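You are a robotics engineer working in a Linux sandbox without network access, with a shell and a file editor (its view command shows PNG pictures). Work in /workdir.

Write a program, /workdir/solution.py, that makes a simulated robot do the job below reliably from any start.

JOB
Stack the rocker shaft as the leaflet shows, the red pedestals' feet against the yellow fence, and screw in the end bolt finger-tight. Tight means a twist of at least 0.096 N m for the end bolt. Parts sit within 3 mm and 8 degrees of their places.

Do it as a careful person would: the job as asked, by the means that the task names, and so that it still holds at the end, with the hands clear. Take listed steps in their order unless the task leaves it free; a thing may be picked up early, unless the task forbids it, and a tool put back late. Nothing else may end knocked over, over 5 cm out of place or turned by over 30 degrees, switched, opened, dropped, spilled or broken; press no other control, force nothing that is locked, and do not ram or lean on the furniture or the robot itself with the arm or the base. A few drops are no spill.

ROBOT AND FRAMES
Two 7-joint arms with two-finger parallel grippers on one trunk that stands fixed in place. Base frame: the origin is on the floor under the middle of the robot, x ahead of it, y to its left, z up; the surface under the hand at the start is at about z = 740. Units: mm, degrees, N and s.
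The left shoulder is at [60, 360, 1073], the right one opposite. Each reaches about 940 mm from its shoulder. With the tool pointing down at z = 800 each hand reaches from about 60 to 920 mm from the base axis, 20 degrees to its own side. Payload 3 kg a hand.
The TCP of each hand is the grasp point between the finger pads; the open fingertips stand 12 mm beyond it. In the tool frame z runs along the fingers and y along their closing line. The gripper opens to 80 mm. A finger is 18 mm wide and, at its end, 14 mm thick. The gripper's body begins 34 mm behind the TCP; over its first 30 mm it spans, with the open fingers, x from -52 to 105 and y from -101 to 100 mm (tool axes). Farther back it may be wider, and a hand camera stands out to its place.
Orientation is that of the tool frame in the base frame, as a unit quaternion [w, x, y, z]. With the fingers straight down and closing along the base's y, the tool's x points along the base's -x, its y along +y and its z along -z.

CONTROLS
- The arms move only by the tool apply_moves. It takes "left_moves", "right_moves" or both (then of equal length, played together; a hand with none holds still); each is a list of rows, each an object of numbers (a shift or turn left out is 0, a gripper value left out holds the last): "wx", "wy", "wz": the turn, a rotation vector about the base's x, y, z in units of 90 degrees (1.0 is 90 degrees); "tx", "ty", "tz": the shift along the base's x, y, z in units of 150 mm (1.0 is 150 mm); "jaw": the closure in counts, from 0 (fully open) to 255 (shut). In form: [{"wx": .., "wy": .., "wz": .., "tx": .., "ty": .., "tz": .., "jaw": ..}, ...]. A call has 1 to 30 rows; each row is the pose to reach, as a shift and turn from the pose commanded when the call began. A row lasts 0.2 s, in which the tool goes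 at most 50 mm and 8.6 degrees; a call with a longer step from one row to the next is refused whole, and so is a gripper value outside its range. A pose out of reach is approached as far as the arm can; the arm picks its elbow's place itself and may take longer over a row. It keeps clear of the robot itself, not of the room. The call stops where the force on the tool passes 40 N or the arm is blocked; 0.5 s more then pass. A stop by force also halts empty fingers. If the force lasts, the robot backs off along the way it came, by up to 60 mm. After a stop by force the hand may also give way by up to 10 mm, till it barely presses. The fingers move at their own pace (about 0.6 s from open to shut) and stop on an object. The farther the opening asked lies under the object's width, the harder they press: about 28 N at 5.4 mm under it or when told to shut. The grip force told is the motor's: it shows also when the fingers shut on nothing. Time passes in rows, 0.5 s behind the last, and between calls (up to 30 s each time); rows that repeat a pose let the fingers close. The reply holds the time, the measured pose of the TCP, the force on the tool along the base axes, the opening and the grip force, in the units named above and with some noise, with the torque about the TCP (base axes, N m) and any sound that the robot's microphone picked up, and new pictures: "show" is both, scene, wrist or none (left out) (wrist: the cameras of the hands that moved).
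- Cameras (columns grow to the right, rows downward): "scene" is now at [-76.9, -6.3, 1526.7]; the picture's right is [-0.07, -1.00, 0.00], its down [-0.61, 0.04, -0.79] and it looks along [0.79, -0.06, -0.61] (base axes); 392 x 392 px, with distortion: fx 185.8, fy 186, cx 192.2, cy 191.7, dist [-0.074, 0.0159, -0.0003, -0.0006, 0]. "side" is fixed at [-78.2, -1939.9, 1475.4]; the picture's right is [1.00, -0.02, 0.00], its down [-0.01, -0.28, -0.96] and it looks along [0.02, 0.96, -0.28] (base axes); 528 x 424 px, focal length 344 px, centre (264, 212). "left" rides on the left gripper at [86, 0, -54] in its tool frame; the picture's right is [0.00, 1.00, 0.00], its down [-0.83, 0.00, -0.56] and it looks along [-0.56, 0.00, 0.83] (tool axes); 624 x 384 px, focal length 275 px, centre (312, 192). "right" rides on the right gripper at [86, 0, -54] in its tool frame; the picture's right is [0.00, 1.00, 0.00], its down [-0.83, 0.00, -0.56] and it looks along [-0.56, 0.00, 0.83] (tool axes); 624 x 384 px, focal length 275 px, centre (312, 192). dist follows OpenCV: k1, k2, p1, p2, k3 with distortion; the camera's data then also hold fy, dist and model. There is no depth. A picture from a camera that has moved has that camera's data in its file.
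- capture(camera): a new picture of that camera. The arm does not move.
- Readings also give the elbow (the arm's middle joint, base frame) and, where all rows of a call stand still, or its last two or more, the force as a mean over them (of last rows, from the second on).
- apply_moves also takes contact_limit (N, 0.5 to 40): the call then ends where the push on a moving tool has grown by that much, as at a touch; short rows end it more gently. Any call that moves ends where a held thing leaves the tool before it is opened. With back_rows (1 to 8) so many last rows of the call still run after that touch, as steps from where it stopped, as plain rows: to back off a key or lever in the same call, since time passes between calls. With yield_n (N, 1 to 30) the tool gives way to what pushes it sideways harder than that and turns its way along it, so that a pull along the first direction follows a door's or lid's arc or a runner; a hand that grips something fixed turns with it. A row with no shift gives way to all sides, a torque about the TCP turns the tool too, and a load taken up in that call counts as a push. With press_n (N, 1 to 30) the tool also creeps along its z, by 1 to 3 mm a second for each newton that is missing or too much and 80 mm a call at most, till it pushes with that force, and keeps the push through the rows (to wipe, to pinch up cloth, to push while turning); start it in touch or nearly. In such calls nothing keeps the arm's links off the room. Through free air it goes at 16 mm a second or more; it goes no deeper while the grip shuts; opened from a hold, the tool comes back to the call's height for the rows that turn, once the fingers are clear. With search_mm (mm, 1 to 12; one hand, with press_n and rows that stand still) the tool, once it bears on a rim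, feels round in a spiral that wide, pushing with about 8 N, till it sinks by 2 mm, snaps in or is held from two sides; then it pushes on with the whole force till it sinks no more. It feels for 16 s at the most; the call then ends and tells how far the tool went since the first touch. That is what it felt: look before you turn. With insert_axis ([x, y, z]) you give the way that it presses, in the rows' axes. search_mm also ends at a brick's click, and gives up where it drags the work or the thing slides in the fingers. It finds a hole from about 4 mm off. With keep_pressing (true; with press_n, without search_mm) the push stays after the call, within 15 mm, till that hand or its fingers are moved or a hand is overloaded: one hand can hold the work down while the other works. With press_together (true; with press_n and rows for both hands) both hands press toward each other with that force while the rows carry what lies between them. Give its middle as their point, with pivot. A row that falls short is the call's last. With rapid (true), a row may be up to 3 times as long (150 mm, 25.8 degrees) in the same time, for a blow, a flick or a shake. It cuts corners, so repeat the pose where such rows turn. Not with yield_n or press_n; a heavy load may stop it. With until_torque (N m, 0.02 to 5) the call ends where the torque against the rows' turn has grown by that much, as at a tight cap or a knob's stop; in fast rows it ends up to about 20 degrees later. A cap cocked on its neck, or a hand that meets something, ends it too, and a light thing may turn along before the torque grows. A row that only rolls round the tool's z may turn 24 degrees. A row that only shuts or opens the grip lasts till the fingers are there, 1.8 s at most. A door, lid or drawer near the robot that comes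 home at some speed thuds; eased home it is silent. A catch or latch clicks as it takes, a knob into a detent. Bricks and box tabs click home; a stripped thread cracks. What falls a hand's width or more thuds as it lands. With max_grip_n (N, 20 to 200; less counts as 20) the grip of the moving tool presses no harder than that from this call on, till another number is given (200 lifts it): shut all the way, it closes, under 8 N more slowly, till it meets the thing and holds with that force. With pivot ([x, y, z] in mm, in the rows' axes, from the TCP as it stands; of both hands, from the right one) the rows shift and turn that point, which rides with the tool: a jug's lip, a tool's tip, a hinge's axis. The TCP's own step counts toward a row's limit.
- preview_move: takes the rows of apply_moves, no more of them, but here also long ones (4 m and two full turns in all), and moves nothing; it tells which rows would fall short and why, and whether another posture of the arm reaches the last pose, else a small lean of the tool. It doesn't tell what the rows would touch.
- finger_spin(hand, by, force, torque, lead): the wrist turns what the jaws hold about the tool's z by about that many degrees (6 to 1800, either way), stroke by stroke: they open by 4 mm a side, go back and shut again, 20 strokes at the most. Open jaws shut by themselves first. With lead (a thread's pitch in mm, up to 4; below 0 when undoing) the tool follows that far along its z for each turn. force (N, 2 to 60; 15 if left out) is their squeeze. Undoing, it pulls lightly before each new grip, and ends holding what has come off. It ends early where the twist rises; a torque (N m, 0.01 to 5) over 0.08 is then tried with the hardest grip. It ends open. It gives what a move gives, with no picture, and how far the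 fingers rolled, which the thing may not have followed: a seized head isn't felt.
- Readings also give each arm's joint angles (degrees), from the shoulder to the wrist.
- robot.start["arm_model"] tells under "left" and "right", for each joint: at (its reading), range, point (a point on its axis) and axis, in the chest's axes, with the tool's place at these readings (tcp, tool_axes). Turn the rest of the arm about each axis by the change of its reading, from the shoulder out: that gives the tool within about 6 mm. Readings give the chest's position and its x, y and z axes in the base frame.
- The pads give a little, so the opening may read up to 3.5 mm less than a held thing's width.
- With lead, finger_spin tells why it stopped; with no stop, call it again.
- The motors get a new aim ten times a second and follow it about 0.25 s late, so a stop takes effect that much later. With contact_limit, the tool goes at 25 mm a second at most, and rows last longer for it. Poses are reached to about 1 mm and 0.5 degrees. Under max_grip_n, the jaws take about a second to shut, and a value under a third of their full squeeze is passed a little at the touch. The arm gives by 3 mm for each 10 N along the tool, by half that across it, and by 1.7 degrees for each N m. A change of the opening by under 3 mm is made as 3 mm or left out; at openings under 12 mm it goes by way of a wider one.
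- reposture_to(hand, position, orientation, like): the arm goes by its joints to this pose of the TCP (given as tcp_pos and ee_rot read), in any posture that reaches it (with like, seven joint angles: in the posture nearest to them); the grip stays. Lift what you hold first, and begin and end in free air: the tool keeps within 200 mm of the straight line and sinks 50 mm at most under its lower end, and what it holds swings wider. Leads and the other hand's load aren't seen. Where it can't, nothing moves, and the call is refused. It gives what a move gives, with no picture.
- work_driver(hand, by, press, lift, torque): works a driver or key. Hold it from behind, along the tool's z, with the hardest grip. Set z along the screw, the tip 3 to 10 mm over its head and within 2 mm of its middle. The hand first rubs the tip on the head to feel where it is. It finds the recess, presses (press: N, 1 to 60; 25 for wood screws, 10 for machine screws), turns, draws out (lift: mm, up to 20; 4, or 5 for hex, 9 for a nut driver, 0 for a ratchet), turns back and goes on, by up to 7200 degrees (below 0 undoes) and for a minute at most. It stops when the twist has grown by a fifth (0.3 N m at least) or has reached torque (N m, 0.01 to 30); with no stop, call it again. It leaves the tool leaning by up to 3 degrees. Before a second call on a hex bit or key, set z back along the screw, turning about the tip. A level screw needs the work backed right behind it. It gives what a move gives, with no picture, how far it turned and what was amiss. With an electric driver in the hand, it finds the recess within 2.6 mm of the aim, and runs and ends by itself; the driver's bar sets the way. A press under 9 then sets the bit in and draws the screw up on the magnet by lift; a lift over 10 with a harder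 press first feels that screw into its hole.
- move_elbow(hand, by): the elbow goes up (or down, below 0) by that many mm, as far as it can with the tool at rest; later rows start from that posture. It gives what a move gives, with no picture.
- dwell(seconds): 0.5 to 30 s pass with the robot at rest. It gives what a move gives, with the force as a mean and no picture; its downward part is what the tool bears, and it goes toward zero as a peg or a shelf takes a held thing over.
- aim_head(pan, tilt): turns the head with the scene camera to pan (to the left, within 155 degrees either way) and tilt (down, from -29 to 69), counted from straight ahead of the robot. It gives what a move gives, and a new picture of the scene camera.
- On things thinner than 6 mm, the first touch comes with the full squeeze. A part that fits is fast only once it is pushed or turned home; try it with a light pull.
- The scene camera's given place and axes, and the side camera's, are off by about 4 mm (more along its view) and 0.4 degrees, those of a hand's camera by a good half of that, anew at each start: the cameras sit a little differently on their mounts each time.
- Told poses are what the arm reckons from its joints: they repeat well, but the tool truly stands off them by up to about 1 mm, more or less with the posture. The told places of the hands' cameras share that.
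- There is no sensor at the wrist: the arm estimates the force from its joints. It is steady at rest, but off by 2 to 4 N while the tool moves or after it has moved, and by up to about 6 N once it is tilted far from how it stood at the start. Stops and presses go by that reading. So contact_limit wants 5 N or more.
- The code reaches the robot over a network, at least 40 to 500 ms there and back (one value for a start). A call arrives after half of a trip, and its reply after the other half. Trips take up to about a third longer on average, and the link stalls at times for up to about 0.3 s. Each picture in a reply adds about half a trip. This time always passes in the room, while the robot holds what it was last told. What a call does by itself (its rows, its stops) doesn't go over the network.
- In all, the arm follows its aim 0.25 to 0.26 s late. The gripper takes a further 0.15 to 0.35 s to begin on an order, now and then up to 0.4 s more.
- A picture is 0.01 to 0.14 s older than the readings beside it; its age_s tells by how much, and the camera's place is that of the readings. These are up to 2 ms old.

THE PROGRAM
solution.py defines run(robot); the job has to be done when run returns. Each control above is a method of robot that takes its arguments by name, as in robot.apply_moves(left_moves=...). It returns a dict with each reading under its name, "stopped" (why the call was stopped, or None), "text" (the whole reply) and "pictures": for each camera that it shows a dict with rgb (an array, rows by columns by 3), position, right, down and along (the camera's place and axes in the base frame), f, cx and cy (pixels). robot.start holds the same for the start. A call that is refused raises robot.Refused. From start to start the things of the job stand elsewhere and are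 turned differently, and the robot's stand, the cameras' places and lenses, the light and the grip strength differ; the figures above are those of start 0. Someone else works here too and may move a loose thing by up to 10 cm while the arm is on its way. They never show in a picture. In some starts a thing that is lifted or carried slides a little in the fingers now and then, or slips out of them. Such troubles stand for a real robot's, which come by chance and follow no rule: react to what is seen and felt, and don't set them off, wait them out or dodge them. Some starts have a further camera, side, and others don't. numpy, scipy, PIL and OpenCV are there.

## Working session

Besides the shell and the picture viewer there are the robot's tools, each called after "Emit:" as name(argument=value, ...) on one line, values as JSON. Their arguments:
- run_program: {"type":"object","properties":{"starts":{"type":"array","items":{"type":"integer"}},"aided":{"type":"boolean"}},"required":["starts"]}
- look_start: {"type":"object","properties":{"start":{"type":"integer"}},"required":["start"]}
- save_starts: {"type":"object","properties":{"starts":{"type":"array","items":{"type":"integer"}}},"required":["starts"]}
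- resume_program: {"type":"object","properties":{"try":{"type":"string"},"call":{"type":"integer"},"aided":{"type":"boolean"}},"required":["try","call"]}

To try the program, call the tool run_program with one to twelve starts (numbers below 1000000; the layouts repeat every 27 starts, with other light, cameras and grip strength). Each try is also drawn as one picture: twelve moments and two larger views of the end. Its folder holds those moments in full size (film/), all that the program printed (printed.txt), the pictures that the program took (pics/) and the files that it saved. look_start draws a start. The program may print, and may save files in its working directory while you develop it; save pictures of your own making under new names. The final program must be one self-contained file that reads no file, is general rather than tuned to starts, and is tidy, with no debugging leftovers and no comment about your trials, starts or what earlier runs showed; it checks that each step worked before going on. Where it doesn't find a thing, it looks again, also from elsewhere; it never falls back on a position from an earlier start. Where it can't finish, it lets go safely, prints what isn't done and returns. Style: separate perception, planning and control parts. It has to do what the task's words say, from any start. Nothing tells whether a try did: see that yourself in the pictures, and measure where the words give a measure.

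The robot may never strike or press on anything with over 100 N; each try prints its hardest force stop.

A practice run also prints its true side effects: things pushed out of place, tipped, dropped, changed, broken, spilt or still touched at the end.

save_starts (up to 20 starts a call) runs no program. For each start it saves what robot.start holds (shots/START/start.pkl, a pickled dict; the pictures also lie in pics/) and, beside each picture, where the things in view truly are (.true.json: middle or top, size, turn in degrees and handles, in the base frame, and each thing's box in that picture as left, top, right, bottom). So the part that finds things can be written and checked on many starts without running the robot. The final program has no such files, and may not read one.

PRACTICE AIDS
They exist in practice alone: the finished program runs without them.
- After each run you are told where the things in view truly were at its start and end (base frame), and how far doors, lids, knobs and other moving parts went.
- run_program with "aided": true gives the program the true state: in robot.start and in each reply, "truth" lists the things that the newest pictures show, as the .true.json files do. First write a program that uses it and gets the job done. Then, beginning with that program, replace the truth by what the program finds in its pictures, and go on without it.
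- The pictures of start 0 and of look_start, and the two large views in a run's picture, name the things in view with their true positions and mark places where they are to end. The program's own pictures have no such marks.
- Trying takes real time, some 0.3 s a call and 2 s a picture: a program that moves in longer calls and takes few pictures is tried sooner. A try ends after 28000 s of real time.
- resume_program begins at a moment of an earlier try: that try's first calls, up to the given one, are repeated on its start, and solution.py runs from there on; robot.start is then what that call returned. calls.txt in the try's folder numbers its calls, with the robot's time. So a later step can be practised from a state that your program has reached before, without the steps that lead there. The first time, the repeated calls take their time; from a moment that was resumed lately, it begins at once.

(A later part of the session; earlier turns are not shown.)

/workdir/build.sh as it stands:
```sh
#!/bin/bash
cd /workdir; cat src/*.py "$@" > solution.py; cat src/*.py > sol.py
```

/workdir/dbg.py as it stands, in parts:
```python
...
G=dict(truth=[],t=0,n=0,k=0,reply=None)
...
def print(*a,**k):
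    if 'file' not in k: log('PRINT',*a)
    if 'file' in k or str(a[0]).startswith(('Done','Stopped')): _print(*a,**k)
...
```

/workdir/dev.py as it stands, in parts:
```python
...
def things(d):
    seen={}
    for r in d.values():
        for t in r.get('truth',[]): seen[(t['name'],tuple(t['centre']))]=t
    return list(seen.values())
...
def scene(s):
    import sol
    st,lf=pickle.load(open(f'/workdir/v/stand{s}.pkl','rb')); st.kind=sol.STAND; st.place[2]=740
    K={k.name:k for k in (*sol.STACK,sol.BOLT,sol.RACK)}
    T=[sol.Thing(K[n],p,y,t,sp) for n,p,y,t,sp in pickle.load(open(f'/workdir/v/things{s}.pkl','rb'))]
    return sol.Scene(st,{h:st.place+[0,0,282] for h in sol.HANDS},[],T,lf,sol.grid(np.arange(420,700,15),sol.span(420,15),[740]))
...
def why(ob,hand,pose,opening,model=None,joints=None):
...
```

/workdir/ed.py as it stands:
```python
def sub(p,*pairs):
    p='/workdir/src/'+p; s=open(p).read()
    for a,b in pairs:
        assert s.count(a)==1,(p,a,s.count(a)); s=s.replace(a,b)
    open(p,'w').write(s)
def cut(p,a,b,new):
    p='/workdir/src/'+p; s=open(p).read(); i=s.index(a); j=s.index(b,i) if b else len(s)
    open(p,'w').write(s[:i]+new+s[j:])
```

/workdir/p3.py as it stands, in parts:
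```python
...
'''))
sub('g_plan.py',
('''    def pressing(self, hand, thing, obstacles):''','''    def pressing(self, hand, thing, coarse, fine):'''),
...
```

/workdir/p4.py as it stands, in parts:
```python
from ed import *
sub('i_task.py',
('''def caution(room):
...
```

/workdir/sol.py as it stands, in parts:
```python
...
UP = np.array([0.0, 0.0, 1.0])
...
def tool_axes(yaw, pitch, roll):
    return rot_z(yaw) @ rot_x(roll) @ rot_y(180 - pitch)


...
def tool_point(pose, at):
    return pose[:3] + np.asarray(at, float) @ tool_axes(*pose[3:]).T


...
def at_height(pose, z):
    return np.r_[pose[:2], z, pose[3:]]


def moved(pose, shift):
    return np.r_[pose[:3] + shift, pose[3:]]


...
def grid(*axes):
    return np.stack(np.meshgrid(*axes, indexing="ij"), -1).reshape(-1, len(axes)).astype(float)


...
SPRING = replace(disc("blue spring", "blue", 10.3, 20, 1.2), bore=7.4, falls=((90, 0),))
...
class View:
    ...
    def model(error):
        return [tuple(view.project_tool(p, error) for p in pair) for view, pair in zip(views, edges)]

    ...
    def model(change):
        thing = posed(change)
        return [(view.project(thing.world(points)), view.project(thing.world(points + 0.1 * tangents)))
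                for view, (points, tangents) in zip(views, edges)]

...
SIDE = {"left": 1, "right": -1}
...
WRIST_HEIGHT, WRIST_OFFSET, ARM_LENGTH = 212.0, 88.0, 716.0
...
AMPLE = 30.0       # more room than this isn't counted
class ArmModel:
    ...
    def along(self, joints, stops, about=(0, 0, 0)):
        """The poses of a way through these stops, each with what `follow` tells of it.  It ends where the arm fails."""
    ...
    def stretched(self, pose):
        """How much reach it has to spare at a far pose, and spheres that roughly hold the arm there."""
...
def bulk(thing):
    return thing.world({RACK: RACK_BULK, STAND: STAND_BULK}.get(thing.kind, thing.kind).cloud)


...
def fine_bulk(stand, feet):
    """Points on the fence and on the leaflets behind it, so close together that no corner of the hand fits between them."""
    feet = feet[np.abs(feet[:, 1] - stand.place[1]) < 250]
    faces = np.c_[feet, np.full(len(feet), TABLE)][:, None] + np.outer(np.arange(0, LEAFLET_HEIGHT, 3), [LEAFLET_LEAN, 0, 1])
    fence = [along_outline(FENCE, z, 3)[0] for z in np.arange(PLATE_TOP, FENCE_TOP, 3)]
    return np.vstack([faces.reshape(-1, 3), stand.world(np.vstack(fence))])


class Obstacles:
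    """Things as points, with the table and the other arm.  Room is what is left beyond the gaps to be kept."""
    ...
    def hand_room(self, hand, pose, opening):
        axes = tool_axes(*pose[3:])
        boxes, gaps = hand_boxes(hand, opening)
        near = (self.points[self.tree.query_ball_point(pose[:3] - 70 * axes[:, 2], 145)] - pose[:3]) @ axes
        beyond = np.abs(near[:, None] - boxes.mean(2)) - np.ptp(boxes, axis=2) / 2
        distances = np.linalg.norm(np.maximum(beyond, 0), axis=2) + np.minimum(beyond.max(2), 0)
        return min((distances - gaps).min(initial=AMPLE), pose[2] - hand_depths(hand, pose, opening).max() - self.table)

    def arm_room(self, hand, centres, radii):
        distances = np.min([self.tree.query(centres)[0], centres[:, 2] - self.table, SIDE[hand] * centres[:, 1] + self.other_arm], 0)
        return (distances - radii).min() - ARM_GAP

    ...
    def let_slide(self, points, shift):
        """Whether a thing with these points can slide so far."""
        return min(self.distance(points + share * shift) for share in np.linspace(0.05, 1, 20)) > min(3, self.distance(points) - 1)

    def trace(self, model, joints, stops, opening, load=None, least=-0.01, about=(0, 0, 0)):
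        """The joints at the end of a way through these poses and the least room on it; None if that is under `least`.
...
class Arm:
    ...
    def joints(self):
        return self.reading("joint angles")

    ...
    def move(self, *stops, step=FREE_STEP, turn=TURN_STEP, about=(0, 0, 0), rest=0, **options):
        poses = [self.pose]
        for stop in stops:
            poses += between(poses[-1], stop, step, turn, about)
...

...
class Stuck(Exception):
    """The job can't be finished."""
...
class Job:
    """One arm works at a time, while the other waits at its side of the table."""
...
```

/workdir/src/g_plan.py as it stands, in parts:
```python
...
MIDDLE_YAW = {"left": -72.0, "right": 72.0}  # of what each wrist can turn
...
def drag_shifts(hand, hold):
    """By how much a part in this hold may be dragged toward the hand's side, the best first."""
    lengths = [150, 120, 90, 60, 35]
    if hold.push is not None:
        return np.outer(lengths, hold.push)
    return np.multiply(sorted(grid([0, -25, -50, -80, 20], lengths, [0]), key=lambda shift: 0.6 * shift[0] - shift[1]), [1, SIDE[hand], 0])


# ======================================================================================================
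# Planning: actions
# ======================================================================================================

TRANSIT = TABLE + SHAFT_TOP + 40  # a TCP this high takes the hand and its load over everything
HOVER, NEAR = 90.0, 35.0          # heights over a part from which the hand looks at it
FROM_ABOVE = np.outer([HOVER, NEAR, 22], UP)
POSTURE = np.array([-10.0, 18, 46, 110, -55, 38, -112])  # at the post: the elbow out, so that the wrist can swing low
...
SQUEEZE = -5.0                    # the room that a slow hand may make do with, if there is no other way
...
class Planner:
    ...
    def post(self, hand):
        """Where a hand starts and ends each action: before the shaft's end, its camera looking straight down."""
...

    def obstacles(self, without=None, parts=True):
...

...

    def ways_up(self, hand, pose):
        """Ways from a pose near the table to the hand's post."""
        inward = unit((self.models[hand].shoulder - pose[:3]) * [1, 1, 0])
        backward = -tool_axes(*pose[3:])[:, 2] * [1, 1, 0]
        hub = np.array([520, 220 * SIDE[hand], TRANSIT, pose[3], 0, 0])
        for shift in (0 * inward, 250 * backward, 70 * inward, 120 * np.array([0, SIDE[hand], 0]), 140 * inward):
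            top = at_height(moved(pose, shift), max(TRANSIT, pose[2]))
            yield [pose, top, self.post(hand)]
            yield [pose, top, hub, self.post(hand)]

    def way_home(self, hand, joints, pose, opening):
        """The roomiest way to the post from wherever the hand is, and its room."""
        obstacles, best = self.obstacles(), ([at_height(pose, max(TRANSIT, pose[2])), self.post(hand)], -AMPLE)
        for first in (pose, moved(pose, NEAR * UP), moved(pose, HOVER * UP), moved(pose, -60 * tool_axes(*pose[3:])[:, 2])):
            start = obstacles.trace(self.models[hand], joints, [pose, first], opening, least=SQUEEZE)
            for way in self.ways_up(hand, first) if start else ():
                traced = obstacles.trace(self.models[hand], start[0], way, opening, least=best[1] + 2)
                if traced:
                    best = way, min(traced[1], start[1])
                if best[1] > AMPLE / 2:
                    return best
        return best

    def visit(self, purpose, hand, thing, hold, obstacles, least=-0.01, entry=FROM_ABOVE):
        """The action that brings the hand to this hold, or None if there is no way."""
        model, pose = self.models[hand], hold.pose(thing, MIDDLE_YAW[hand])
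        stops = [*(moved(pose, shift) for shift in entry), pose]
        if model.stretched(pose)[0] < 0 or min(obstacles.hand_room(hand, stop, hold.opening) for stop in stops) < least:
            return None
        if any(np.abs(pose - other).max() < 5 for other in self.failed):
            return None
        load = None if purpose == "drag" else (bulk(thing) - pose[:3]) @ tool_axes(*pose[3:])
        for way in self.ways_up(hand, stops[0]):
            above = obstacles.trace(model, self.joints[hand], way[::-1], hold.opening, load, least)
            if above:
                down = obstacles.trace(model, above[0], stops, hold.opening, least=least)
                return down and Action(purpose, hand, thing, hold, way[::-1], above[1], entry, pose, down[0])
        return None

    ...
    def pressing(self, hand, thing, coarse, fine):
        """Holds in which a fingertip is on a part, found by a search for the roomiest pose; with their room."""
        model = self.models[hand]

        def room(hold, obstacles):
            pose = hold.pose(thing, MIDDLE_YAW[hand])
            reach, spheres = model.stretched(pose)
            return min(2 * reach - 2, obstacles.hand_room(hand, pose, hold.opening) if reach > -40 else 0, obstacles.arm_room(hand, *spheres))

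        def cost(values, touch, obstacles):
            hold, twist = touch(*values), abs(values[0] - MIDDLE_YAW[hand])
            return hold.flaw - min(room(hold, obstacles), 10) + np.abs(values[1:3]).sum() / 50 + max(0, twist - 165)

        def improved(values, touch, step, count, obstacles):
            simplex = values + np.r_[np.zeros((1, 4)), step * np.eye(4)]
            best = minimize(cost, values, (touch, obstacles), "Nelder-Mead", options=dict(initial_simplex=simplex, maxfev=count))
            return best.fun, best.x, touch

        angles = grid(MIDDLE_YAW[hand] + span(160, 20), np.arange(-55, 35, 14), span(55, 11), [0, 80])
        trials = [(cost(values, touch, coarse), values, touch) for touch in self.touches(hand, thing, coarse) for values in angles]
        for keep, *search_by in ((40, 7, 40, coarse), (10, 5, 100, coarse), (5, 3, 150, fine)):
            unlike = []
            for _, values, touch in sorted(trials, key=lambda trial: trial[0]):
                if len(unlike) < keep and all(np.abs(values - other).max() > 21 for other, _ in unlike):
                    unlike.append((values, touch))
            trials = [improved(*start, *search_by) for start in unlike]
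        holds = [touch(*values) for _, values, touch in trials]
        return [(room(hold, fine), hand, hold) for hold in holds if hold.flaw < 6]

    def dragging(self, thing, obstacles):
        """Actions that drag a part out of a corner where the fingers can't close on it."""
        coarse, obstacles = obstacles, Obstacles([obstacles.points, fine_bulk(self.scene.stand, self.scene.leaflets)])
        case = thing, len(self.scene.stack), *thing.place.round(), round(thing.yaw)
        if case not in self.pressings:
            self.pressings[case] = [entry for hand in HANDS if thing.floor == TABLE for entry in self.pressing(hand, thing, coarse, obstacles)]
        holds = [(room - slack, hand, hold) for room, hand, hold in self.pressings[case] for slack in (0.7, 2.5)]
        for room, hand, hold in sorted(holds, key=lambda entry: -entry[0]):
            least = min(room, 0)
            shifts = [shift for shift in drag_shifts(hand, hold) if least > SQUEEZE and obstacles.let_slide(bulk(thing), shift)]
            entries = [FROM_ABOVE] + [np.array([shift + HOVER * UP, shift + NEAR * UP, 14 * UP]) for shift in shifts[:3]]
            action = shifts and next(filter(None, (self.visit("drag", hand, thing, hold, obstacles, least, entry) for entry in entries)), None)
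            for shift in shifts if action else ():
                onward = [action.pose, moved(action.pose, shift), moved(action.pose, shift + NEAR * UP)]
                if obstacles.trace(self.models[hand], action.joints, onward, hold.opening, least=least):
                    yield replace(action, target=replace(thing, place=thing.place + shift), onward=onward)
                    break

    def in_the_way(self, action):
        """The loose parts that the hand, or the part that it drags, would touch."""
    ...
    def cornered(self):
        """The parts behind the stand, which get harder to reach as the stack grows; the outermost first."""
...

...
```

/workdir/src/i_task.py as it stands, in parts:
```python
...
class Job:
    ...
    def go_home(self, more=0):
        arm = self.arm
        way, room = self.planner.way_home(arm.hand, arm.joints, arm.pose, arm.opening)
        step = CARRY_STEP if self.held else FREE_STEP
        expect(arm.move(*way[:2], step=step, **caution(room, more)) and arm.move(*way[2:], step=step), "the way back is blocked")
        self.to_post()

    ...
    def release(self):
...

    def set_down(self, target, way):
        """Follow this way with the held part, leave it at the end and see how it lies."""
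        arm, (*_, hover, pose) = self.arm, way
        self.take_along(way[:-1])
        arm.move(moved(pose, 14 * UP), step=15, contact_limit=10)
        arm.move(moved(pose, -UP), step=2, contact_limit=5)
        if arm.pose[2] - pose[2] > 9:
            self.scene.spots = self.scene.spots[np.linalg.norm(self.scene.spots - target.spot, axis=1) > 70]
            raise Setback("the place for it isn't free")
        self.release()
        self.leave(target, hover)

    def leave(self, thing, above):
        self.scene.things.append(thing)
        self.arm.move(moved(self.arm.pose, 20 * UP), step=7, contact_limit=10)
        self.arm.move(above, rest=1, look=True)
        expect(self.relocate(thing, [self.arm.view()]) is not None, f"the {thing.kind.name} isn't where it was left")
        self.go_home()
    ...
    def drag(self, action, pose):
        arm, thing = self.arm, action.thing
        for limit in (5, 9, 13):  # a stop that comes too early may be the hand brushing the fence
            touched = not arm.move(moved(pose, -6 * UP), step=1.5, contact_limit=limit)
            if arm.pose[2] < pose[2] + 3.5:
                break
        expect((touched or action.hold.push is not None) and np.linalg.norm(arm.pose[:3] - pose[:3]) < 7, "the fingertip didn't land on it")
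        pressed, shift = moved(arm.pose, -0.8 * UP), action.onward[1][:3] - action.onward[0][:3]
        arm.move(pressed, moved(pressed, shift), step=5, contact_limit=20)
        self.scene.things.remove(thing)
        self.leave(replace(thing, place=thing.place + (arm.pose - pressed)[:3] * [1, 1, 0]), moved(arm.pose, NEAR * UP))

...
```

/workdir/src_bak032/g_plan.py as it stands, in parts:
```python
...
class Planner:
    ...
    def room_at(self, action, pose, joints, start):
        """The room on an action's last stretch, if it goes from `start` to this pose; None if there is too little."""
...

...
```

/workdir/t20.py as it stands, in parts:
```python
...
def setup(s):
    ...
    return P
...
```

```bash
cd /workdir; export OMP_NUM_THREADS=1; cat > /tmp/e3.py <<'E'
import sys; sys.path.insert(0,'/workdir')
from ed import *
sub('g_plan.py',
("""    lengths = [150, 120, 90, 60, 35]
    if hold.push is not None:
        return np.outer(lengths, hold.push)
    return np.multiply(sorted(grid([0, -25, -50, -80, 20], lengths, [0]), key=lambda shift: 0.6 * shift[0] - shift[1]), [1, SIDE[hand], 0])
""","""    if hold.push is not None:
        return np.outer([150, 120, 90, 60, 35], hold.push)
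    shifts = [shift for shift in grid([0, -25, -50, -80, 20], [150, 120, 90, 60, 35, 15], [0]) if shift[1] - shift[0] > 30]
    return np.multiply(sorted(shifts, key=lambda shift: 0.6 * shift[0] - shift[1]), [1, SIDE[hand], 0])


def sidesteps(hand):
    \"\"\"Shifts that may take a hand out from behind the stand.\"\"\"
    return np.array([[-20, 120, 0], [20, 120, 0], [-60, 120, 0], [0, 70, 0], [-40, 60, 0]]) * [1, SIDE[hand], 0]
"""),
("""        for first in (pose, moved(pose, NEAR * UP), moved(pose, HOVER * UP), moved(pose, -60 * tool_axes(*pose[3:])[:, 2])):
""","""        for shift in (0 * UP, NEAR * UP, HOVER * UP, -60 * tool_axes(*pose[3:])[:, 2], *sidesteps(hand)):
            first = moved(pose, shift)
"""),
("if model.stretched(pose)[0] < 0 or min(","if model.stretched(pose)[0] < -2 or min("),
("""            least = min(room, 0)
            shifts = [shift for shift in drag_shifts(hand, hold) if least > SQUEEZE and obstacles.let_slide(bulk(thing), shift)]
            entries = [FROM_ABOVE] + [np.array([shift + HOVER * UP, shift + NEAR * UP, 14 * UP]) for shift in shifts[:3]]
            action = shifts and next(filter(None, (self.visit("drag", hand, thing, hold, obstacles, least, entry) for entry in entries)), None)
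            for shift in shifts if action else ():
                onward = [action.pose, moved(action.pose, shift), moved(action.pose, shift + NEAR * UP)]
                if obstacles.trace(self.models[hand], action.joints, onward, hold.opening, least=least):
""","""            least = np.clip(room, SQUEEZE, 0)
            entries = [FROM_ABOVE] + [np.array([shift + HOVER * UP, shift + NEAR * UP, 14 * UP]) for shift in sidesteps(hand)]
            action = next(filter(None, (self.visit("drag", hand, thing, hold, obstacles, least, entry) for entry in entries)), None)
            for shift in drag_shifts(hand, hold) if action else ():
                onward = [action.pose, moved(action.pose, shift), moved(action.pose, shift + LIFT_OFF * UP)]
                end = obstacles.let_slide(bulk(thing), shift) and obstacles.trace(self.models[hand], action.joints, onward, hold.opening, least=least)
                if end and self.way_home(hand, end[0], onward[-1], hold.opening, coarse)[1] >= least:
"""),
("""    def way_home(self, hand, joints, pose, opening):""","""    def way_home(self, hand, joints, pose, opening, obstacles):"""),
("""        obstacles, best = self.obstacles(), ([at_height(pose, max(TRANSIT, pose[2])), self.post(hand)], -AMPLE)
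""","""        best = [at_height(pose, max(TRANSIT, pose[2])), self.post(hand)], -AMPLE
"""),
("""FROM_ABOVE = np""","""LIFT_OFF = 20.0                   # the height by which it draws back from a part that it has put somewhere
FROM_ABOVE = np"""))
sub('i_task.py',("self.planner.way_home(arm.hand, arm.joints, arm.pose, arm.opening)","self.planner.way_home(arm.hand, arm.joints, arm.pose, arm.opening, self.planner.obstacles())"),
("""        self.release()
        self.leave(target, hover)

    def leave(self, thing, above):
        self.scene.things.append(thing)
        self.arm.move(moved(self.arm.pose, 20 * UP), step=7, contact_limit=10)
        self.arm.move(above, rest=1, look=True)
""","""        self.release()
        self.leave(target, hover)

    def leave(self, thing, *above):
        self.scene.things.append(thing)
        self.arm.move(moved(self.arm.pose, LIFT_OFF * UP), step=7, contact_limit=10)
        self.arm.move(*above, rest=1, look=True)
"""),
("""(arm.pose - pressed)[:3] * [1, 1, 0]), moved(arm.pose, NEAR * UP))""","""(arm.pose - pressed)[:3] * [1, 1, 0]))"""))
E
python /tmp/e3.py; ./build.sh dbg.py; cat > t47.py <<'E'
from t20 import *
def first_bad(fine,m,h,j,w,op,least):
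    for x,r in m.along(j,w):
        if r is None or min(fine.arm_room(h,*r[1]),fine.hand_room(h,x,op))<least: return f'{x.round()} '+why(fine,h,x,op,m,j),j
        j=r[0]
    return 'ok',j
def diag(P,t,n=3):
    sc=P.scene; print('cornered',t.kind.name,t.place,(t.place-sc.stand.place).round())
    fixed=P.obstacles(t,parts=False); t0=time.time()
    A=list(islice(P.dragging(t,fixed),4)); print('time',time.time()-t0)
    fine=Obstacles([fixed.points,fine_bulk(sc.stand,sc.leaflets)])
    for k,(room,h,hold) in enumerate(sorted(list(P.pressings.values())[-1],key=lambda e:-e[0])[:6]):
        pose=hold.pose(t,MIDDLE_YAW[h]); m=P.models[h]
        print(round(room,1),h,pose,round(hold.opening),hold.push,'flaw %.1f'%hold.flaw,'reach',round(m.stretched(pose)[0],1),why(fine,h,pose,hold.opening))
        least=np.clip(room-2.5,SQUEEZE,0); J=None
        for entry in ([FROM_ABOVE]+[np.array([s+HOVER*UP,s+NEAR*UP,14*UP]) for s in sidesteps(h)]) if not A and k<n else ():
          stops=[*(moved(pose,s) for s in entry),pose]; msgs=[]
          for way in P.ways_up(h,stops[0]):
            a,j=first_bad(fine,m,h,P.joints[h],way[::-1],hold.opening,least)
            if a=='ok':
                a,j=first_bad(fine,m,h,j,stops,hold.opening,least); msgs=['down '+a]
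                if a=='ok': J=j
                break
            msgs.append(a)
          print('    entry',entry[0].round(),msgs[0][:170])
        for s in drag_shifts(h,hold)[::-1][:12] if J is not None else ():
            print('      shift',s.round(),fine.let_slide(bulk(t),s),first_bad(fine,m,h,J,[pose,moved(pose,s),moved(pose,s+20*UP)],hold.opening,least)[0][:140])
    for a in A: print('  act',a.hand,a.pose,round(a.room,1),a.entry[0].round(),a.target.place-t.place,[(b.kind.name,b.place.round()) for b in P.in_the_way(a)])
if __name__=='__main__':
  s=int(sys.argv[1]); P=setup(s)
  for t in P.cornered():
    if t.kind.name.endswith(sys.argv[2]): diag(P,t)
E
(python t47.py 21 spring > /tmp/a.txt 2>&1; python t47.py 12 banjo > /tmp/c.txt 2>&1) &  python t47.py 24 spring > /tmp/b.txt 2>&1; wait; for f in a b c; do head -40 /tmp/$f.txt | cut -c1-200; done
```

```text
cornered blue spring [855. -81. 740.] [145.  19.   0.]
time 28.01176166534424
1.9 right [ 855.41 -109.42  796.65  161.59  -43.24   35.12] 71 [-0.98 -0.17 -0.  ] flaw 0.0 reach 1.9 body:1.9@[ 751. -119.  904.] table body 1.9
    entry [ 0.  0. 90.] [ 855. -109.  909.  162.  -43.   35.]  arm0,0:-5 j[  15.   67.   26.   49.  -82.   74. -120.]
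    entry [ -20. -120.   90.] [ 835. -229.  996.  162.  -43.   35.] hdl:-2.5@[ 751.  -81. 1010.] arm0,8:18 j[  -2.   44.   29.   79.  -82.   66. -118.]
    entry [  20. -120.   90.] [ 875. -229.  952.  162.  -43.   35.]  arm0,2:-2 j[   2.   55.   26.   65.  -83.   65. -121.]
    entry [ -60. -120.   90.] [ 795. -229. 1018.  162.  -43.   35.] body:-4.9@[ 751.  -91. 1010.] hdl:-0.9@[ 741.  -99. 1010.] arm0,8:33 j[  -5.   36.   32.   90.  -81.   67. -115.]
    entry [  0. -70.  90.] [ 855. -179.  952.  162.  -43.   35.] hdl:-2.7@[ 751.  -87. 1010.] arm0,8:-10 j[   5.   55.   27.   66.  -82.   69. -119.]
    entry [-40. -60.  90.] [ 815. -169.  996.  162.  -43.   35.] plug:-8.0@[ 749. -121. 1010.] hdl:1.2@[ 741.  -81. 1010.] arm0,8:6 j[   3.   45.   30.   78.  -81.   72. -116.]
1.5 right [ 858.38 -110.    802.08  166.92  -41.01   39.75] 80 [-0.96 -0.28 -0.  ] flaw 0.0 reach 1.7  table body 1.5
    entry [ 0.  0. 90.] [ 858. -110.  916.  167.  -41.   40.]  arm0,0:-2 j[  15.   67.   26.   49.  -83.   74. -126.]
    entry [ -20. -120.   90.] [ 838. -230.  989.  167.  -41.   40.] hdl:-10.5@[ 751. -103. 1010.] arm0,8:11 j[  -2.   45.   28.   79.  -83.   66. -123.]
    entry [  20. -120.   90.] [ 878. -230.  941.  167.  -41.   40.]  arm0,9:-4 j[   2.   57.   25.   65.  -84.   65. -126.]
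    entry [ -60. -120.   90.] [ 798. -230. 1038.  167.  -41.   40.] body:-2.2@[ 751. -107. 1010.] arm0,8:48 j[  -6.   35.   32.   89.  -81.   67. -123.]
    entry [  0. -70.  90.] [ 858. -180.  965.  167.  -41.   40.] hdl:0.4@[ 751.  -81. 1010.] arm0,8:-4 j[   5.   54.   27.   65.  -83.   70. -125.]
    entry [-40. -60.  90.] [ 818. -170.  989.  167.  -41.   40.] body:-2.1@[ 751.  -81. 1010.] plug:-5.3@[ 750. -121. 1006.] hdl:-6.5@[ 741.  -81. 1010.] arm0,8:-1 j[   3.   46.   30.   77.  -83.  
-1.9 right [845.72 -56.32 804.25 222.63 -40.59 -43.72] 80 [-0.98 -0.21 -0.  ] flaw 0.0 reach 12.0 body:-1.5@[ 912. -134.  761.] hdl:-1.5@[ 751. -119.  916.] table body -1.9
    entry [ 0.  0. 90.] down [846. -56. 804. 223. -41. -44.] body:-1.5@[ 912. -134.  761.] hdl:-1.5@[ 751. -119.  916.] table body -1.9 UNREACH
    entry [ -20. -120.   90.] down [ 826. -176.  858.  223.  -41.  -44.]  UNREACH
    entry [  20. -120.   90.] [ 866. -176.  894.  223.  -41.  -44.]  UNREACH
    entry [ -60. -120.   90.] down [ 806. -136.  832.  223.  -41.  -44.] body:-10.3@[ 746. -121.  916.] arm0,8:73 j[ -35.   88.   69.   78.  -21.   38. -205.]
    entry [  0. -70.  90.] down [ 846. -126.  839.  223.  -41.  -44.]  UNREACH
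    entry [-40. -60.  90.] [ 806. -116.  942.  223.  -41.  -44.] body:-11.1@[ 751. -115. 1010.] arm0,8:54 j[ -36.   78.   73.   81.  -20.   40. -197.]
-2.1 right [846.6  -49.21 810.6  198.   -18.15 -54.78] 80 [ 0.31 -0.95 -0.  ] flaw 0.0 reach -0.0  table body -2.1
-4.6 right [861.8  -87.29 776.22 159.74 -47.38  22.43] 4 [-1.   -0.04 -0.  ] flaw 0.2 reach 5.1 body:-4.6@[887.  15. 776.] table body -0.4
-8.7 left [805.81 -94.68 773.15  99.24 -58.16   0.47] 80 [-0.17  0.98 -0.  ] flaw 0.0 reach -3.3 f0:-6.9@[ 761. -105.  775.] f1:-6.6@[751. -94. 775.] f2:-8.7@[747. -81. 784.] body:-8.7@[742. -81. 808.
cornered blue spring [853.  -56.5 740. ] [94. -6.  0.]
time 33.71355414390564
-2.5 right [852.14 -37.86 779.23  10.    14.66  35.91] 7 [ 0.17 -0.98 -0.  ] flaw 0.0 reach 0.0 body:-2.5@[800. -32. 913.] cam:-2.0@[762. -57. 810.] brk:-2.0@[796. -70. 826.] table body -2.5
-2.7 right [865.43 -26.94 811.09 166.16  -0.   -56.1 ] 80 [-0.24 -0.97 -0.  ] flaw 0.1 reach -0.4 body:-1.7@[ 820. -111.  750.] plug:-2.7@[800. -69. 865.] table body 1.4
-2.8 right [852.6  -40.46 776.96  10.    14.66  34.82] 0 [ 0.17 -0.98 -0.  ] flaw 0.0 reach -0.0 body:-2.6@[800. -32. 910.] cam:-1.6@[757. -57. 799.] brk:-0.2@[799. -70. 826.] table body -2.8
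-2.9 right [847.35 -24.96 807.59  13.87  16.59  53.6 ] 74 [ 0.24 -0.97 -0.  ] flaw 0.1 reach -0.4 body:-2.9@[800. -53. 946.] cam:-2.9@[762. -57. 834.] brk:0.3@[796. -70. 844.] table body -2.9
-3.1 right [805.89 -52.5  778.58 -87.86 -59.54  -7.27] 80 [-0.17 -0.98 -0.  ] flaw 0.0 reach 3.8 F0:-3.1@[757. -57. 787.] F1:-1.3@[757. -57. 787.] body:-3.1@[794. -70. 817.] plug:-3.1@[ 820. -111.  75
-12.2 left [854.93 -84.68 812.4    2.    24.04 -60.01] 80 [-0.03  1.   -0.  ] flaw 0.0 reach -5.1 body:-12.2@[800. -41. 904.] cam:-4.7@[753. -53. 822.] brk:-11.8@[790. -32. 844.] table body -8.9
  act right [865.43 -26.94 811.09 166.16  -0.   -56.1 ] -3.1 [ 0.  0. 90.] [ -35.88 -145.65    0.  ] [('red pedestal', array([ 837., -188.,  740.]))]
  act right [865.43 -26.94 811.09 166.16  -0.   -56.1 ] -3.1 [ 0.  0. 90.] [ -35.88 -145.65    0.  ] [('red pedestal', array([ 837., -188.,  740.]))]
  act right [847.35 -24.96 807.59  13.87  16.59  53.6 ] 30.0 [  20. -120.   90.] [  8.39 -33.98   0.  ] [('red pedestal', array([ 837., -188.,  740.]))]
  act right [805.89 -52.5  778.58 -87.86 -59.54  -7.27] 30.0 [ -20. -120.   90.] [ -26.05 -147.72    0.  ] [('red pedestal', array([ 760., -198.,  740.])), ('red pedestal', array([ 837., -188.,  740.]
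cornered brass banjo [863.5 -14.5 740. ] [203. -13.   0.]
time 23.907889366149902
3.8 right [802.25 -25.89 763.18 -83.05 -33.91  -0.01] 80 None flaw 0.0 reach 2.9 
-1.4 right [859.04   8.06 797.86 -22.06  -1.47  49.15] 80 None flaw 0.0 reach 0.3 body:1.9@[ 845. -102.  752.] table body -1.4
-2.4 right [867.37 -74.17 773.27 189.34 -52.14  11.4 ] 80 None flaw 0.0 reach 37.7 f0:-1.0@[ 880. -111.  784.] f1:-2.4@[ 861. -124.  785.] f2:-2.4@[ 869. -134.  800.] hdl:-2.4@[717.   3. 810.]
-3.8 right [858.63   7.35 798.29 157.57   0.   -50.36] 80 None flaw 0.0 reach 4.9 brk:-3.8@[ 906. -102.  860.] table body -2.6
-4.3 left [ 865.06   42.74  769.03 -193.47  -52.01   -6.7 ] 80 None flaw 0.0 reach 28.4 F1:-2.2@[862.  96. 776.] F2:-3.8@[870. 105. 791.] hdl:0.2@[717.  -5. 810.]
-6.9 right [808.09 -21.68 763.24  90.32  28.84   0.21] 80 None flaw 0.0 reach 4.6 body:1.2@[701. -20. 805.] hdl:-6.9@[ 896. -106.  848.]
  act right [858.63   7.35 798.29 157.57   0.   -50.36] 8.1 [ 0.  0. 90.] [-80. -15.   0.] [('blue spring', array([778., -82., 740.]))]
  act right [858.63   7.35 798.29 157.57   0.   -50.36] 8.1 [ 0.  0. 90.] [-80. -15.   0.] [('blue spring', array([778., -82., 740.]))]
```

```bash
cd /workdir; export OMP_NUM_THREADS=1; cat > /tmp/e4.py <<'E'
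import sys; sys.path.insert(0,'/workdir')
from ed import *
sub('g_plan.py',
('''

def sidesteps(hand):
    """Shifts that may take a hand out from behind the stand."""
    return np.array([[-20, 120, 0], [20, 120, 0], [-60, 120, 0], [0, 70, 0], [-40, 60, 0]]) * [1, SIDE[hand], 0]
''',''),
('''    def ways_up(self''','''    def sidesteps(self, pose):
        """Shifts that may take a hand out from behind the stand, to the side on which its wrist is."""
        side = np.sign(tool_point(pose, -WRIST_HEIGHT * UP)[1] - self.scene.stand.place[1])
        return np.array([[-20, 120, 0], [20, 120, 0], [-60, 120, 0], [0, 70, 0], [-40, 60, 0], [-15, 30, 0]]) * [1, side, 0]

    def ways_up(self'''),
("*sidesteps(hand)):","*self.sidesteps(pose)):"),
("""            least = np.clip(room, SQUEEZE, 0)
            entries = [FROM_ABOVE] + [np.array([shift + HOVER * UP, shift + NEAR * UP, 14 * UP]) for shift in sidesteps(hand)]
""","""            least, sidesteps = np.clip(room, SQUEEZE, 0), self.sidesteps(hold.pose(thing, 0))
            entries = [FROM_ABOVE] + [np.array([shift + HOVER * UP, shift + NEAR * UP, 14 * UP]) for shift in sidesteps]
"""))
E
python /tmp/e4.py; ./build.sh dbg.py; sed -i 's/for s in sidesteps(h)/for s in P.sidesteps(pose)/; s/n=3/n=4/' t47.py;  python t47.py 21 spring | cut -c1-200
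```

```text
cornered blue spring [855. -81. 740.] [145.  19.   0.]
time 29.285887479782104
1.9 right [ 855.41 -109.42  796.65  161.59  -43.24   35.12] 71 [-0.98 -0.17 -0.  ] flaw 0.0 reach 1.9 body:1.9@[ 751. -119.  904.] table body 1.9
    entry [ 0.  0. 90.] [ 855. -109.  909.  162.  -43.   35.]  arm0,0:-5 j[  15.   67.   26.   49.  -82.   74. -120.]
    entry [-20. 120.  90.] [ 815.   -0. 1062.  163.  -42.   32.]  UNREACH
    entry [ 20. 120.  90.] [ 832.  -10. 1062.  165.  -42.   29.]  UNREACH
    entry [-60. 120.  90.] down [795.  11. 868. 162. -43.  35.]  UNREACH
    entry [ 0. 70. 90.] [ 855.  -39. 1062.  162.  -43.   35.]  UNREACH
    entry [-40.  60.  90.] [815. -49. 952. 162. -43.  35.] body:-1.5@[ 751.  -81. 1010.] arm0,8:56 j[  19.   62.   29.   53.  -81.   80. -118.]
    entry [-15.  30.  90.] [840. -79. 909. 162. -43.  35.] body:-9.1@[ 751.  -87. 1010.] arm0,0:26 j[  17.   68.   27.   48.  -82.   76. -119.]
1.5 right [ 858.38 -110.    802.08  166.92  -41.01   39.75] 80 [-0.96 -0.28 -0.  ] flaw 0.0 reach 1.7  table body 1.5
    entry [ 0.  0. 90.] [ 858. -110.  916.  167.  -41.   40.]  arm0,0:-2 j[  15.   67.   26.   49.  -83.   74. -126.]
    entry [-20. 120.  90.] [ 818.   -1. 1062.  168.  -40.   36.]  UNREACH
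    entry [ 20. 120.  90.] [ 834.  -10. 1062.  169.  -40.   33.]  UNREACH
    entry [-60. 120.  90.] down [798.  10. 874. 167. -41.  40.]  UNREACH
    entry [ 0. 70. 90.] [ 858.  -40. 1062.  167.  -41.   40.]  UNREACH
    entry [-40.  60.  90.] [818. -50. 916. 167. -41.  40.] body:-10.3@[ 751.  -81. 1010.] arm0,8:55 j[  19.   66.   28.   52.  -83.   79. -122.]
    entry [-15.  30.  90.] [843. -80. 892. 167. -41.  40.] body:-4.2@[ 751.  -94. 1009.] arm0,0:20 j[  18.   70.   26.   47.  -84.   75. -124.]
-1.9 right [845.72 -56.32 804.25 222.63 -40.59 -43.72] 80 [-0.98 -0.21 -0.  ] flaw 0.0 reach 12.0 body:-1.5@[ 912. -134.  761.] hdl:-1.5@[ 751. -119.  916.] table body -1.9
    entry [ 0.  0. 90.] down [846. -56. 804. 223. -41. -44.] body:-1.5@[ 912. -134.  761.] hdl:-1.5@[ 751. -119.  916.] table body -1.9 UNREACH
    entry [ -20. -120.   90.] down [ 826. -176.  858.  223.  -41.  -44.]  UNREACH
    entry [  20. -120.   90.] [ 866. -176.  894.  223.  -41.  -44.]  UNREACH
    entry [ -60. -120.   90.] down [ 806. -136.  832.  223.  -41.  -44.] body:-10.3@[ 746. -121.  916.] arm0,8:73 j[ -35.   88.   69.   78.  -21.   38. -205.]
    entry [  0. -70.  90.] down [ 846. -126.  839.  223.  -41.  -44.]  UNREACH
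    entry [-40. -60.  90.] [ 806. -116.  942.  223.  -41.  -44.] body:-11.1@[ 751. -115. 1010.] arm0,8:54 j[ -36.   78.   73.   81.  -20.   40. -197.]
    entry [-15. -30.  90.] [831. -86. 894. 223. -41. -44.] body:-5.3@[ 751. -121. 1010.] arm0,8:42 j[ -27.   85.   71.   69.  -21.   42. -199.]
-2.1 right [846.6  -49.21 810.6  198.   -18.15 -54.78] 80 [ 0.31 -0.95 -0.  ] flaw 0.0 reach -0.0  table body -2.1
    entry [ 0.  0. 90.] down ok
    entry [ -20. -120.   90.] down [847. -49. 811. 198. -18. -55.]  table body -2.1 arm0,2:-5 j[  -6.   93.   63.   36.   -8.   54. -192.]
    entry [  20. -120.   90.] down ok
    entry [ -60. -120.   90.] down [847. -49. 811. 198. -18. -55.]  table body -2.1 arm0,2:-5 j[  -6.   93.   61.   36.   -5.   54. -193.]
    entry [  0. -70.  90.] down ok
    entry [-40. -60.  90.] down ok
    entry [-15. -30.  90.] down ok
      shift [ 11. -33.  -0.] True [852. -66. 811. 198. -18. -55.] cam:-0.8@[ 959. -111.  845.] table body -2.1 UNREACH
      shift [ 19. -57.  -0.] True [853. -68. 811. 198. -18. -55.] cam:-1.9@[ 959. -111.  845.] table body -2.1 UNREACH
      shift [ 28. -86.  -0.] True [854. -71. 811. 198. -18. -55.] cam:-3.1@[ 957. -111.  842.] table body -2.1 UNREACH
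      shift [  37. -114.   -0.] False [854. -72. 811. 198. -18. -55.] cam:-3.9@[ 957. -111.  842.] table body -2.1 UNREACH
      shift [  46. -143.   -0.] False [854. -73. 811. 198. -18. -55.] cam:-3.4@[ 959. -116.  845.] table body -2.1 UNREACH
-4.6 right [861.8  -87.29 776.22 159.74 -47.38  22.43] 4 [-1.   -0.04 -0.  ] flaw 0.2 reach 5.1 body:-4.6@[887.  15. 776.] table body -0.4
-8.7 left [805.81 -94.68 773.15  99.24 -58.16   0.47] 80 [-0.17  0.98 -0.  ] flaw 0.0 reach -3.3 f0:-6.9@[ 761. -105.  775.] f1:-6.6@[751. -94. 775.] f2:-8.7@[747. -81. 784.] body:-8.7@[742. -81. 808.
```

```bash
cd /workdir; export OMP_NUM_THREADS=1; cat > /tmp/e5.py <<'E'
import sys; sys.path.insert(0,'/workdir')
from ed import *
sub('g_plan.py',
("""        def room(hold, obstacles):
            pose = hold.pose(thing, MIDDLE_YAW[hand])
            reach, spheres = model.stretched(pose)
            return min(2 * reach - 2, obstacles.hand_room(hand, pose, hold.opening) if reach > -40 else 0, obstacles.arm_room(hand, *spheres))
""","""        def room_at(pose, opening, obstacles):
            reach, spheres = model.stretched(pose)
            return min(2 * reach - 2, obstacles.hand_room(hand, pose, opening) if reach > -40 else 0, obstacles.arm_room(hand, *spheres))

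        def room(hold, obstacles):
            pose = hold.pose(thing, MIDDLE_YAW[hand])
            first = room_at(pose, hold.opening, obstacles)
            return first if hold.push is None or first < -15 else min(first, room_at(moved(pose, 40 * hold.push), hold.opening, obstacles))
"""),
("((40, 7, 40, coarse), (10, 5, 100, coarse), (5, 3, 150, fine))","((40, 7, 40, coarse), (14, 5, 100, coarse), (8, 3, 120, fine))"))
E
python /tmp/e5.py; ./build.sh dbg.py; (python t47.py 21 spring > /tmp/a.txt 2>&1) &  python t47.py 24 spring > /tmp/b.txt 2>&1; wait; for f in a b; do head -60 /tmp/$f.txt | cut -c1-200; done
```

```text
cornered blue spring [855. -81. 740.] [145.  19.   0.]
time 45.41442131996155
-3.3 right [844.81 -49.56 810.49 200.01 -22.39 -54.63] 80 [ 0.34 -0.94 -0.  ] flaw 0.0 reach 8.9  table body -3.3
-4.2 right [900.05 -80.12 802.88 -86.   -49.27  40.72] 80 [-1.   -0.07 -0.  ] flaw 0.0 reach -1.1 body:-4.1@[ 974. -116.  872.] table body -3.5
-5.0 right [857.02 -52.52 812.46 166.     0.37 -60.03] 80 [-0.24 -0.97 -0.  ] flaw 0.0 reach 13.8 cam:-5.0@[ 949. -120.  827.] table body -3.0
-8.2 right [863.59 -54.81 811.55  -8.     0.71  60.45] 78 [-0.14 -0.99 -0.  ] flaw 0.0 reach -3.1 cam:-6.8@[ 751. -107.  838.] table body -4.6
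-8.7 left [805.81 -94.68 773.15  99.23 -58.17   0.48] 80 [-0.17  0.98 -0.  ] flaw 0.0 reach -3.3 f0:-6.9@[ 761. -105.  775.] f1:-6.6@[751. -94. 775.] f2:-8.7@[747. -81. 784.] body:-8.7@[742. -81. 808.
-9.1 right [804.99 -83.99 773.   -80.9  -61.18  -0.61] 78 [ 0.14 -0.99 -0.  ] flaw 0.2 reach -2.0 F0:-2.1@[751. -82. 772.] F1:-6.0@[751. -97. 781.] F2:-9.0@[ 751. -111.  787.] body:-9.1@[ 750. -121.  
  act right [844.81 -49.56 810.49 200.01 -22.39 -54.63] 11.8 [ 0.  0. 90.] [ 11.97 -32.89   0.  ] []
  act right [844.81 -49.56 810.49 200.01 -22.39 -54.63] 11.8 [ 0.  0. 90.] [ 11.97 -32.89   0.  ] []
cornered blue spring [853.  -56.5 740. ] [94. -6.  0.]
time 51.92473483085632
-2.5 right [852.14 -37.87 779.22  10.    14.67  35.91] 7 [ 0.17 -0.98 -0.  ] flaw 0.0 reach 0.1 body:-2.5@[800. -32. 913.] cam:-2.0@[762. -57. 810.] brk:-2.0@[796. -70. 826.] table body -2.5
-2.7 right [865.43 -26.94 811.1  166.16  -0.   -56.11] 80 [-0.24 -0.97 -0.  ] flaw 0.1 reach -0.4 body:-1.7@[ 820. -111.  750.] plug:-2.7@[800. -69. 865.] table body 1.4
-2.8 right [853.24 -40.48 776.98   8.    14.2   34.92] 0 [ 0.14 -0.99 -0.  ] flaw 0.0 reach 1.1 body:-0.5@[800. -32. 910.] cam:-2.8@[757. -57. 799.] brk:-1.9@[791. -70. 823.] table body -2.8
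-3.1 right [805.89 -52.5  778.58 -87.86 -59.54  -7.27] 80 [-0.17 -0.98 -0.  ] flaw 0.0 reach 3.8 F0:-3.1@[757. -57. 787.] F1:-1.3@[757. -57. 787.] body:-3.1@[794. -70. 817.] plug:-3.1@[ 820. -111.  75
-3.9 right [847.42 -25.98 811.11  14.    17.26  56.7 ] 79 [ 0.24 -0.97 -0.  ] flaw 0.0 reach 0.4 body:-2.3@[800. -63. 949.] cam:-3.9@[762. -57. 834.] table body -3.9
-6.6 right [860.24 -40.29 780.46 170.    -3.6  -41.39] 9 [-0.17 -0.98 -0.  ] flaw 0.0 reach -2.3 body:1.8@[ 820. -111.  750.] plug:-6.6@[806. -54. 810.] cam:-1.4@[ 957. -102.  809.] table body -6.6
  act right [865.43 -26.94 811.1  166.16  -0.   -56.11] -3.1 [ 0.  0. 90.] [ -35.87 -145.65    0.  ] [('red pedestal', array([ 837., -188.,  740.]))]
  act right [865.43 -26.94 811.1  166.16  -0.   -56.11] -3.1 [ 0.  0. 90.] [ -35.87 -145.65    0.  ] [('red pedestal', array([ 837., -188.,  740.]))]
  act right [805.89 -52.5  778.58 -87.86 -59.54  -7.27] 30.0 [ -20. -120.   90.] [ -26.04 -147.72    0.  ] [('red pedestal', array([ 760., -198.,  740.])), ('red pedestal', array([ 837., -188.,  740.]
  act right [847.42 -25.98 811.11  14.    17.26  56.7 ] -3.6 [ 0.  0. 90.] [  8.47 -33.96   0.  ] [('red pedestal', array([ 837., -188.,  740.]))]
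```

```bash
cd /workdir; export OMP_NUM_THREADS=1; time timeout 570 python t20.py 21 12 24 26 2>&1 | tail -20
```

```text
21 ok [dspr [145.  19.] r12][dspr [157. -13.] r19][dspr [166. -47.] r22][cper0][dror [82. -6.] r9][cror0][crol0][cspr-35][cper20][crol-12] t=221
12 ok [cspr-12][dbar [203. -13.] r8][dbar [123. -28.] r14][dror [103.   7.] r9][cror10][cbar0][crol0] t=166
24 ok [cper10][dspr [94. -6.] r-3][crol0][cper0][crol20][cper-12][crol0] t=92
26 ok [dspr [104. -26.] r10][cbar0][crol20][cper20][crol0] t=108
real	5m29.186s
user	9m15.968s
sys	0m22.388s
```

```bash
cd /workdir; cat > x_first.py <<'E'
_act=Job.act
def act(self,kind):
    if not any(t.kind is SPRING and t.place[0]>self.scene.stand.place[0]+55 and abs(t.place[1]-self.scene.stand.place[1])<95 for t in self.scene.things) or G['t']>900: raise Stuck('test over')
    _act(self,kind)
Job.act=act
E
./build.sh dbg.py x_first.py
```

```text
(no output)
```

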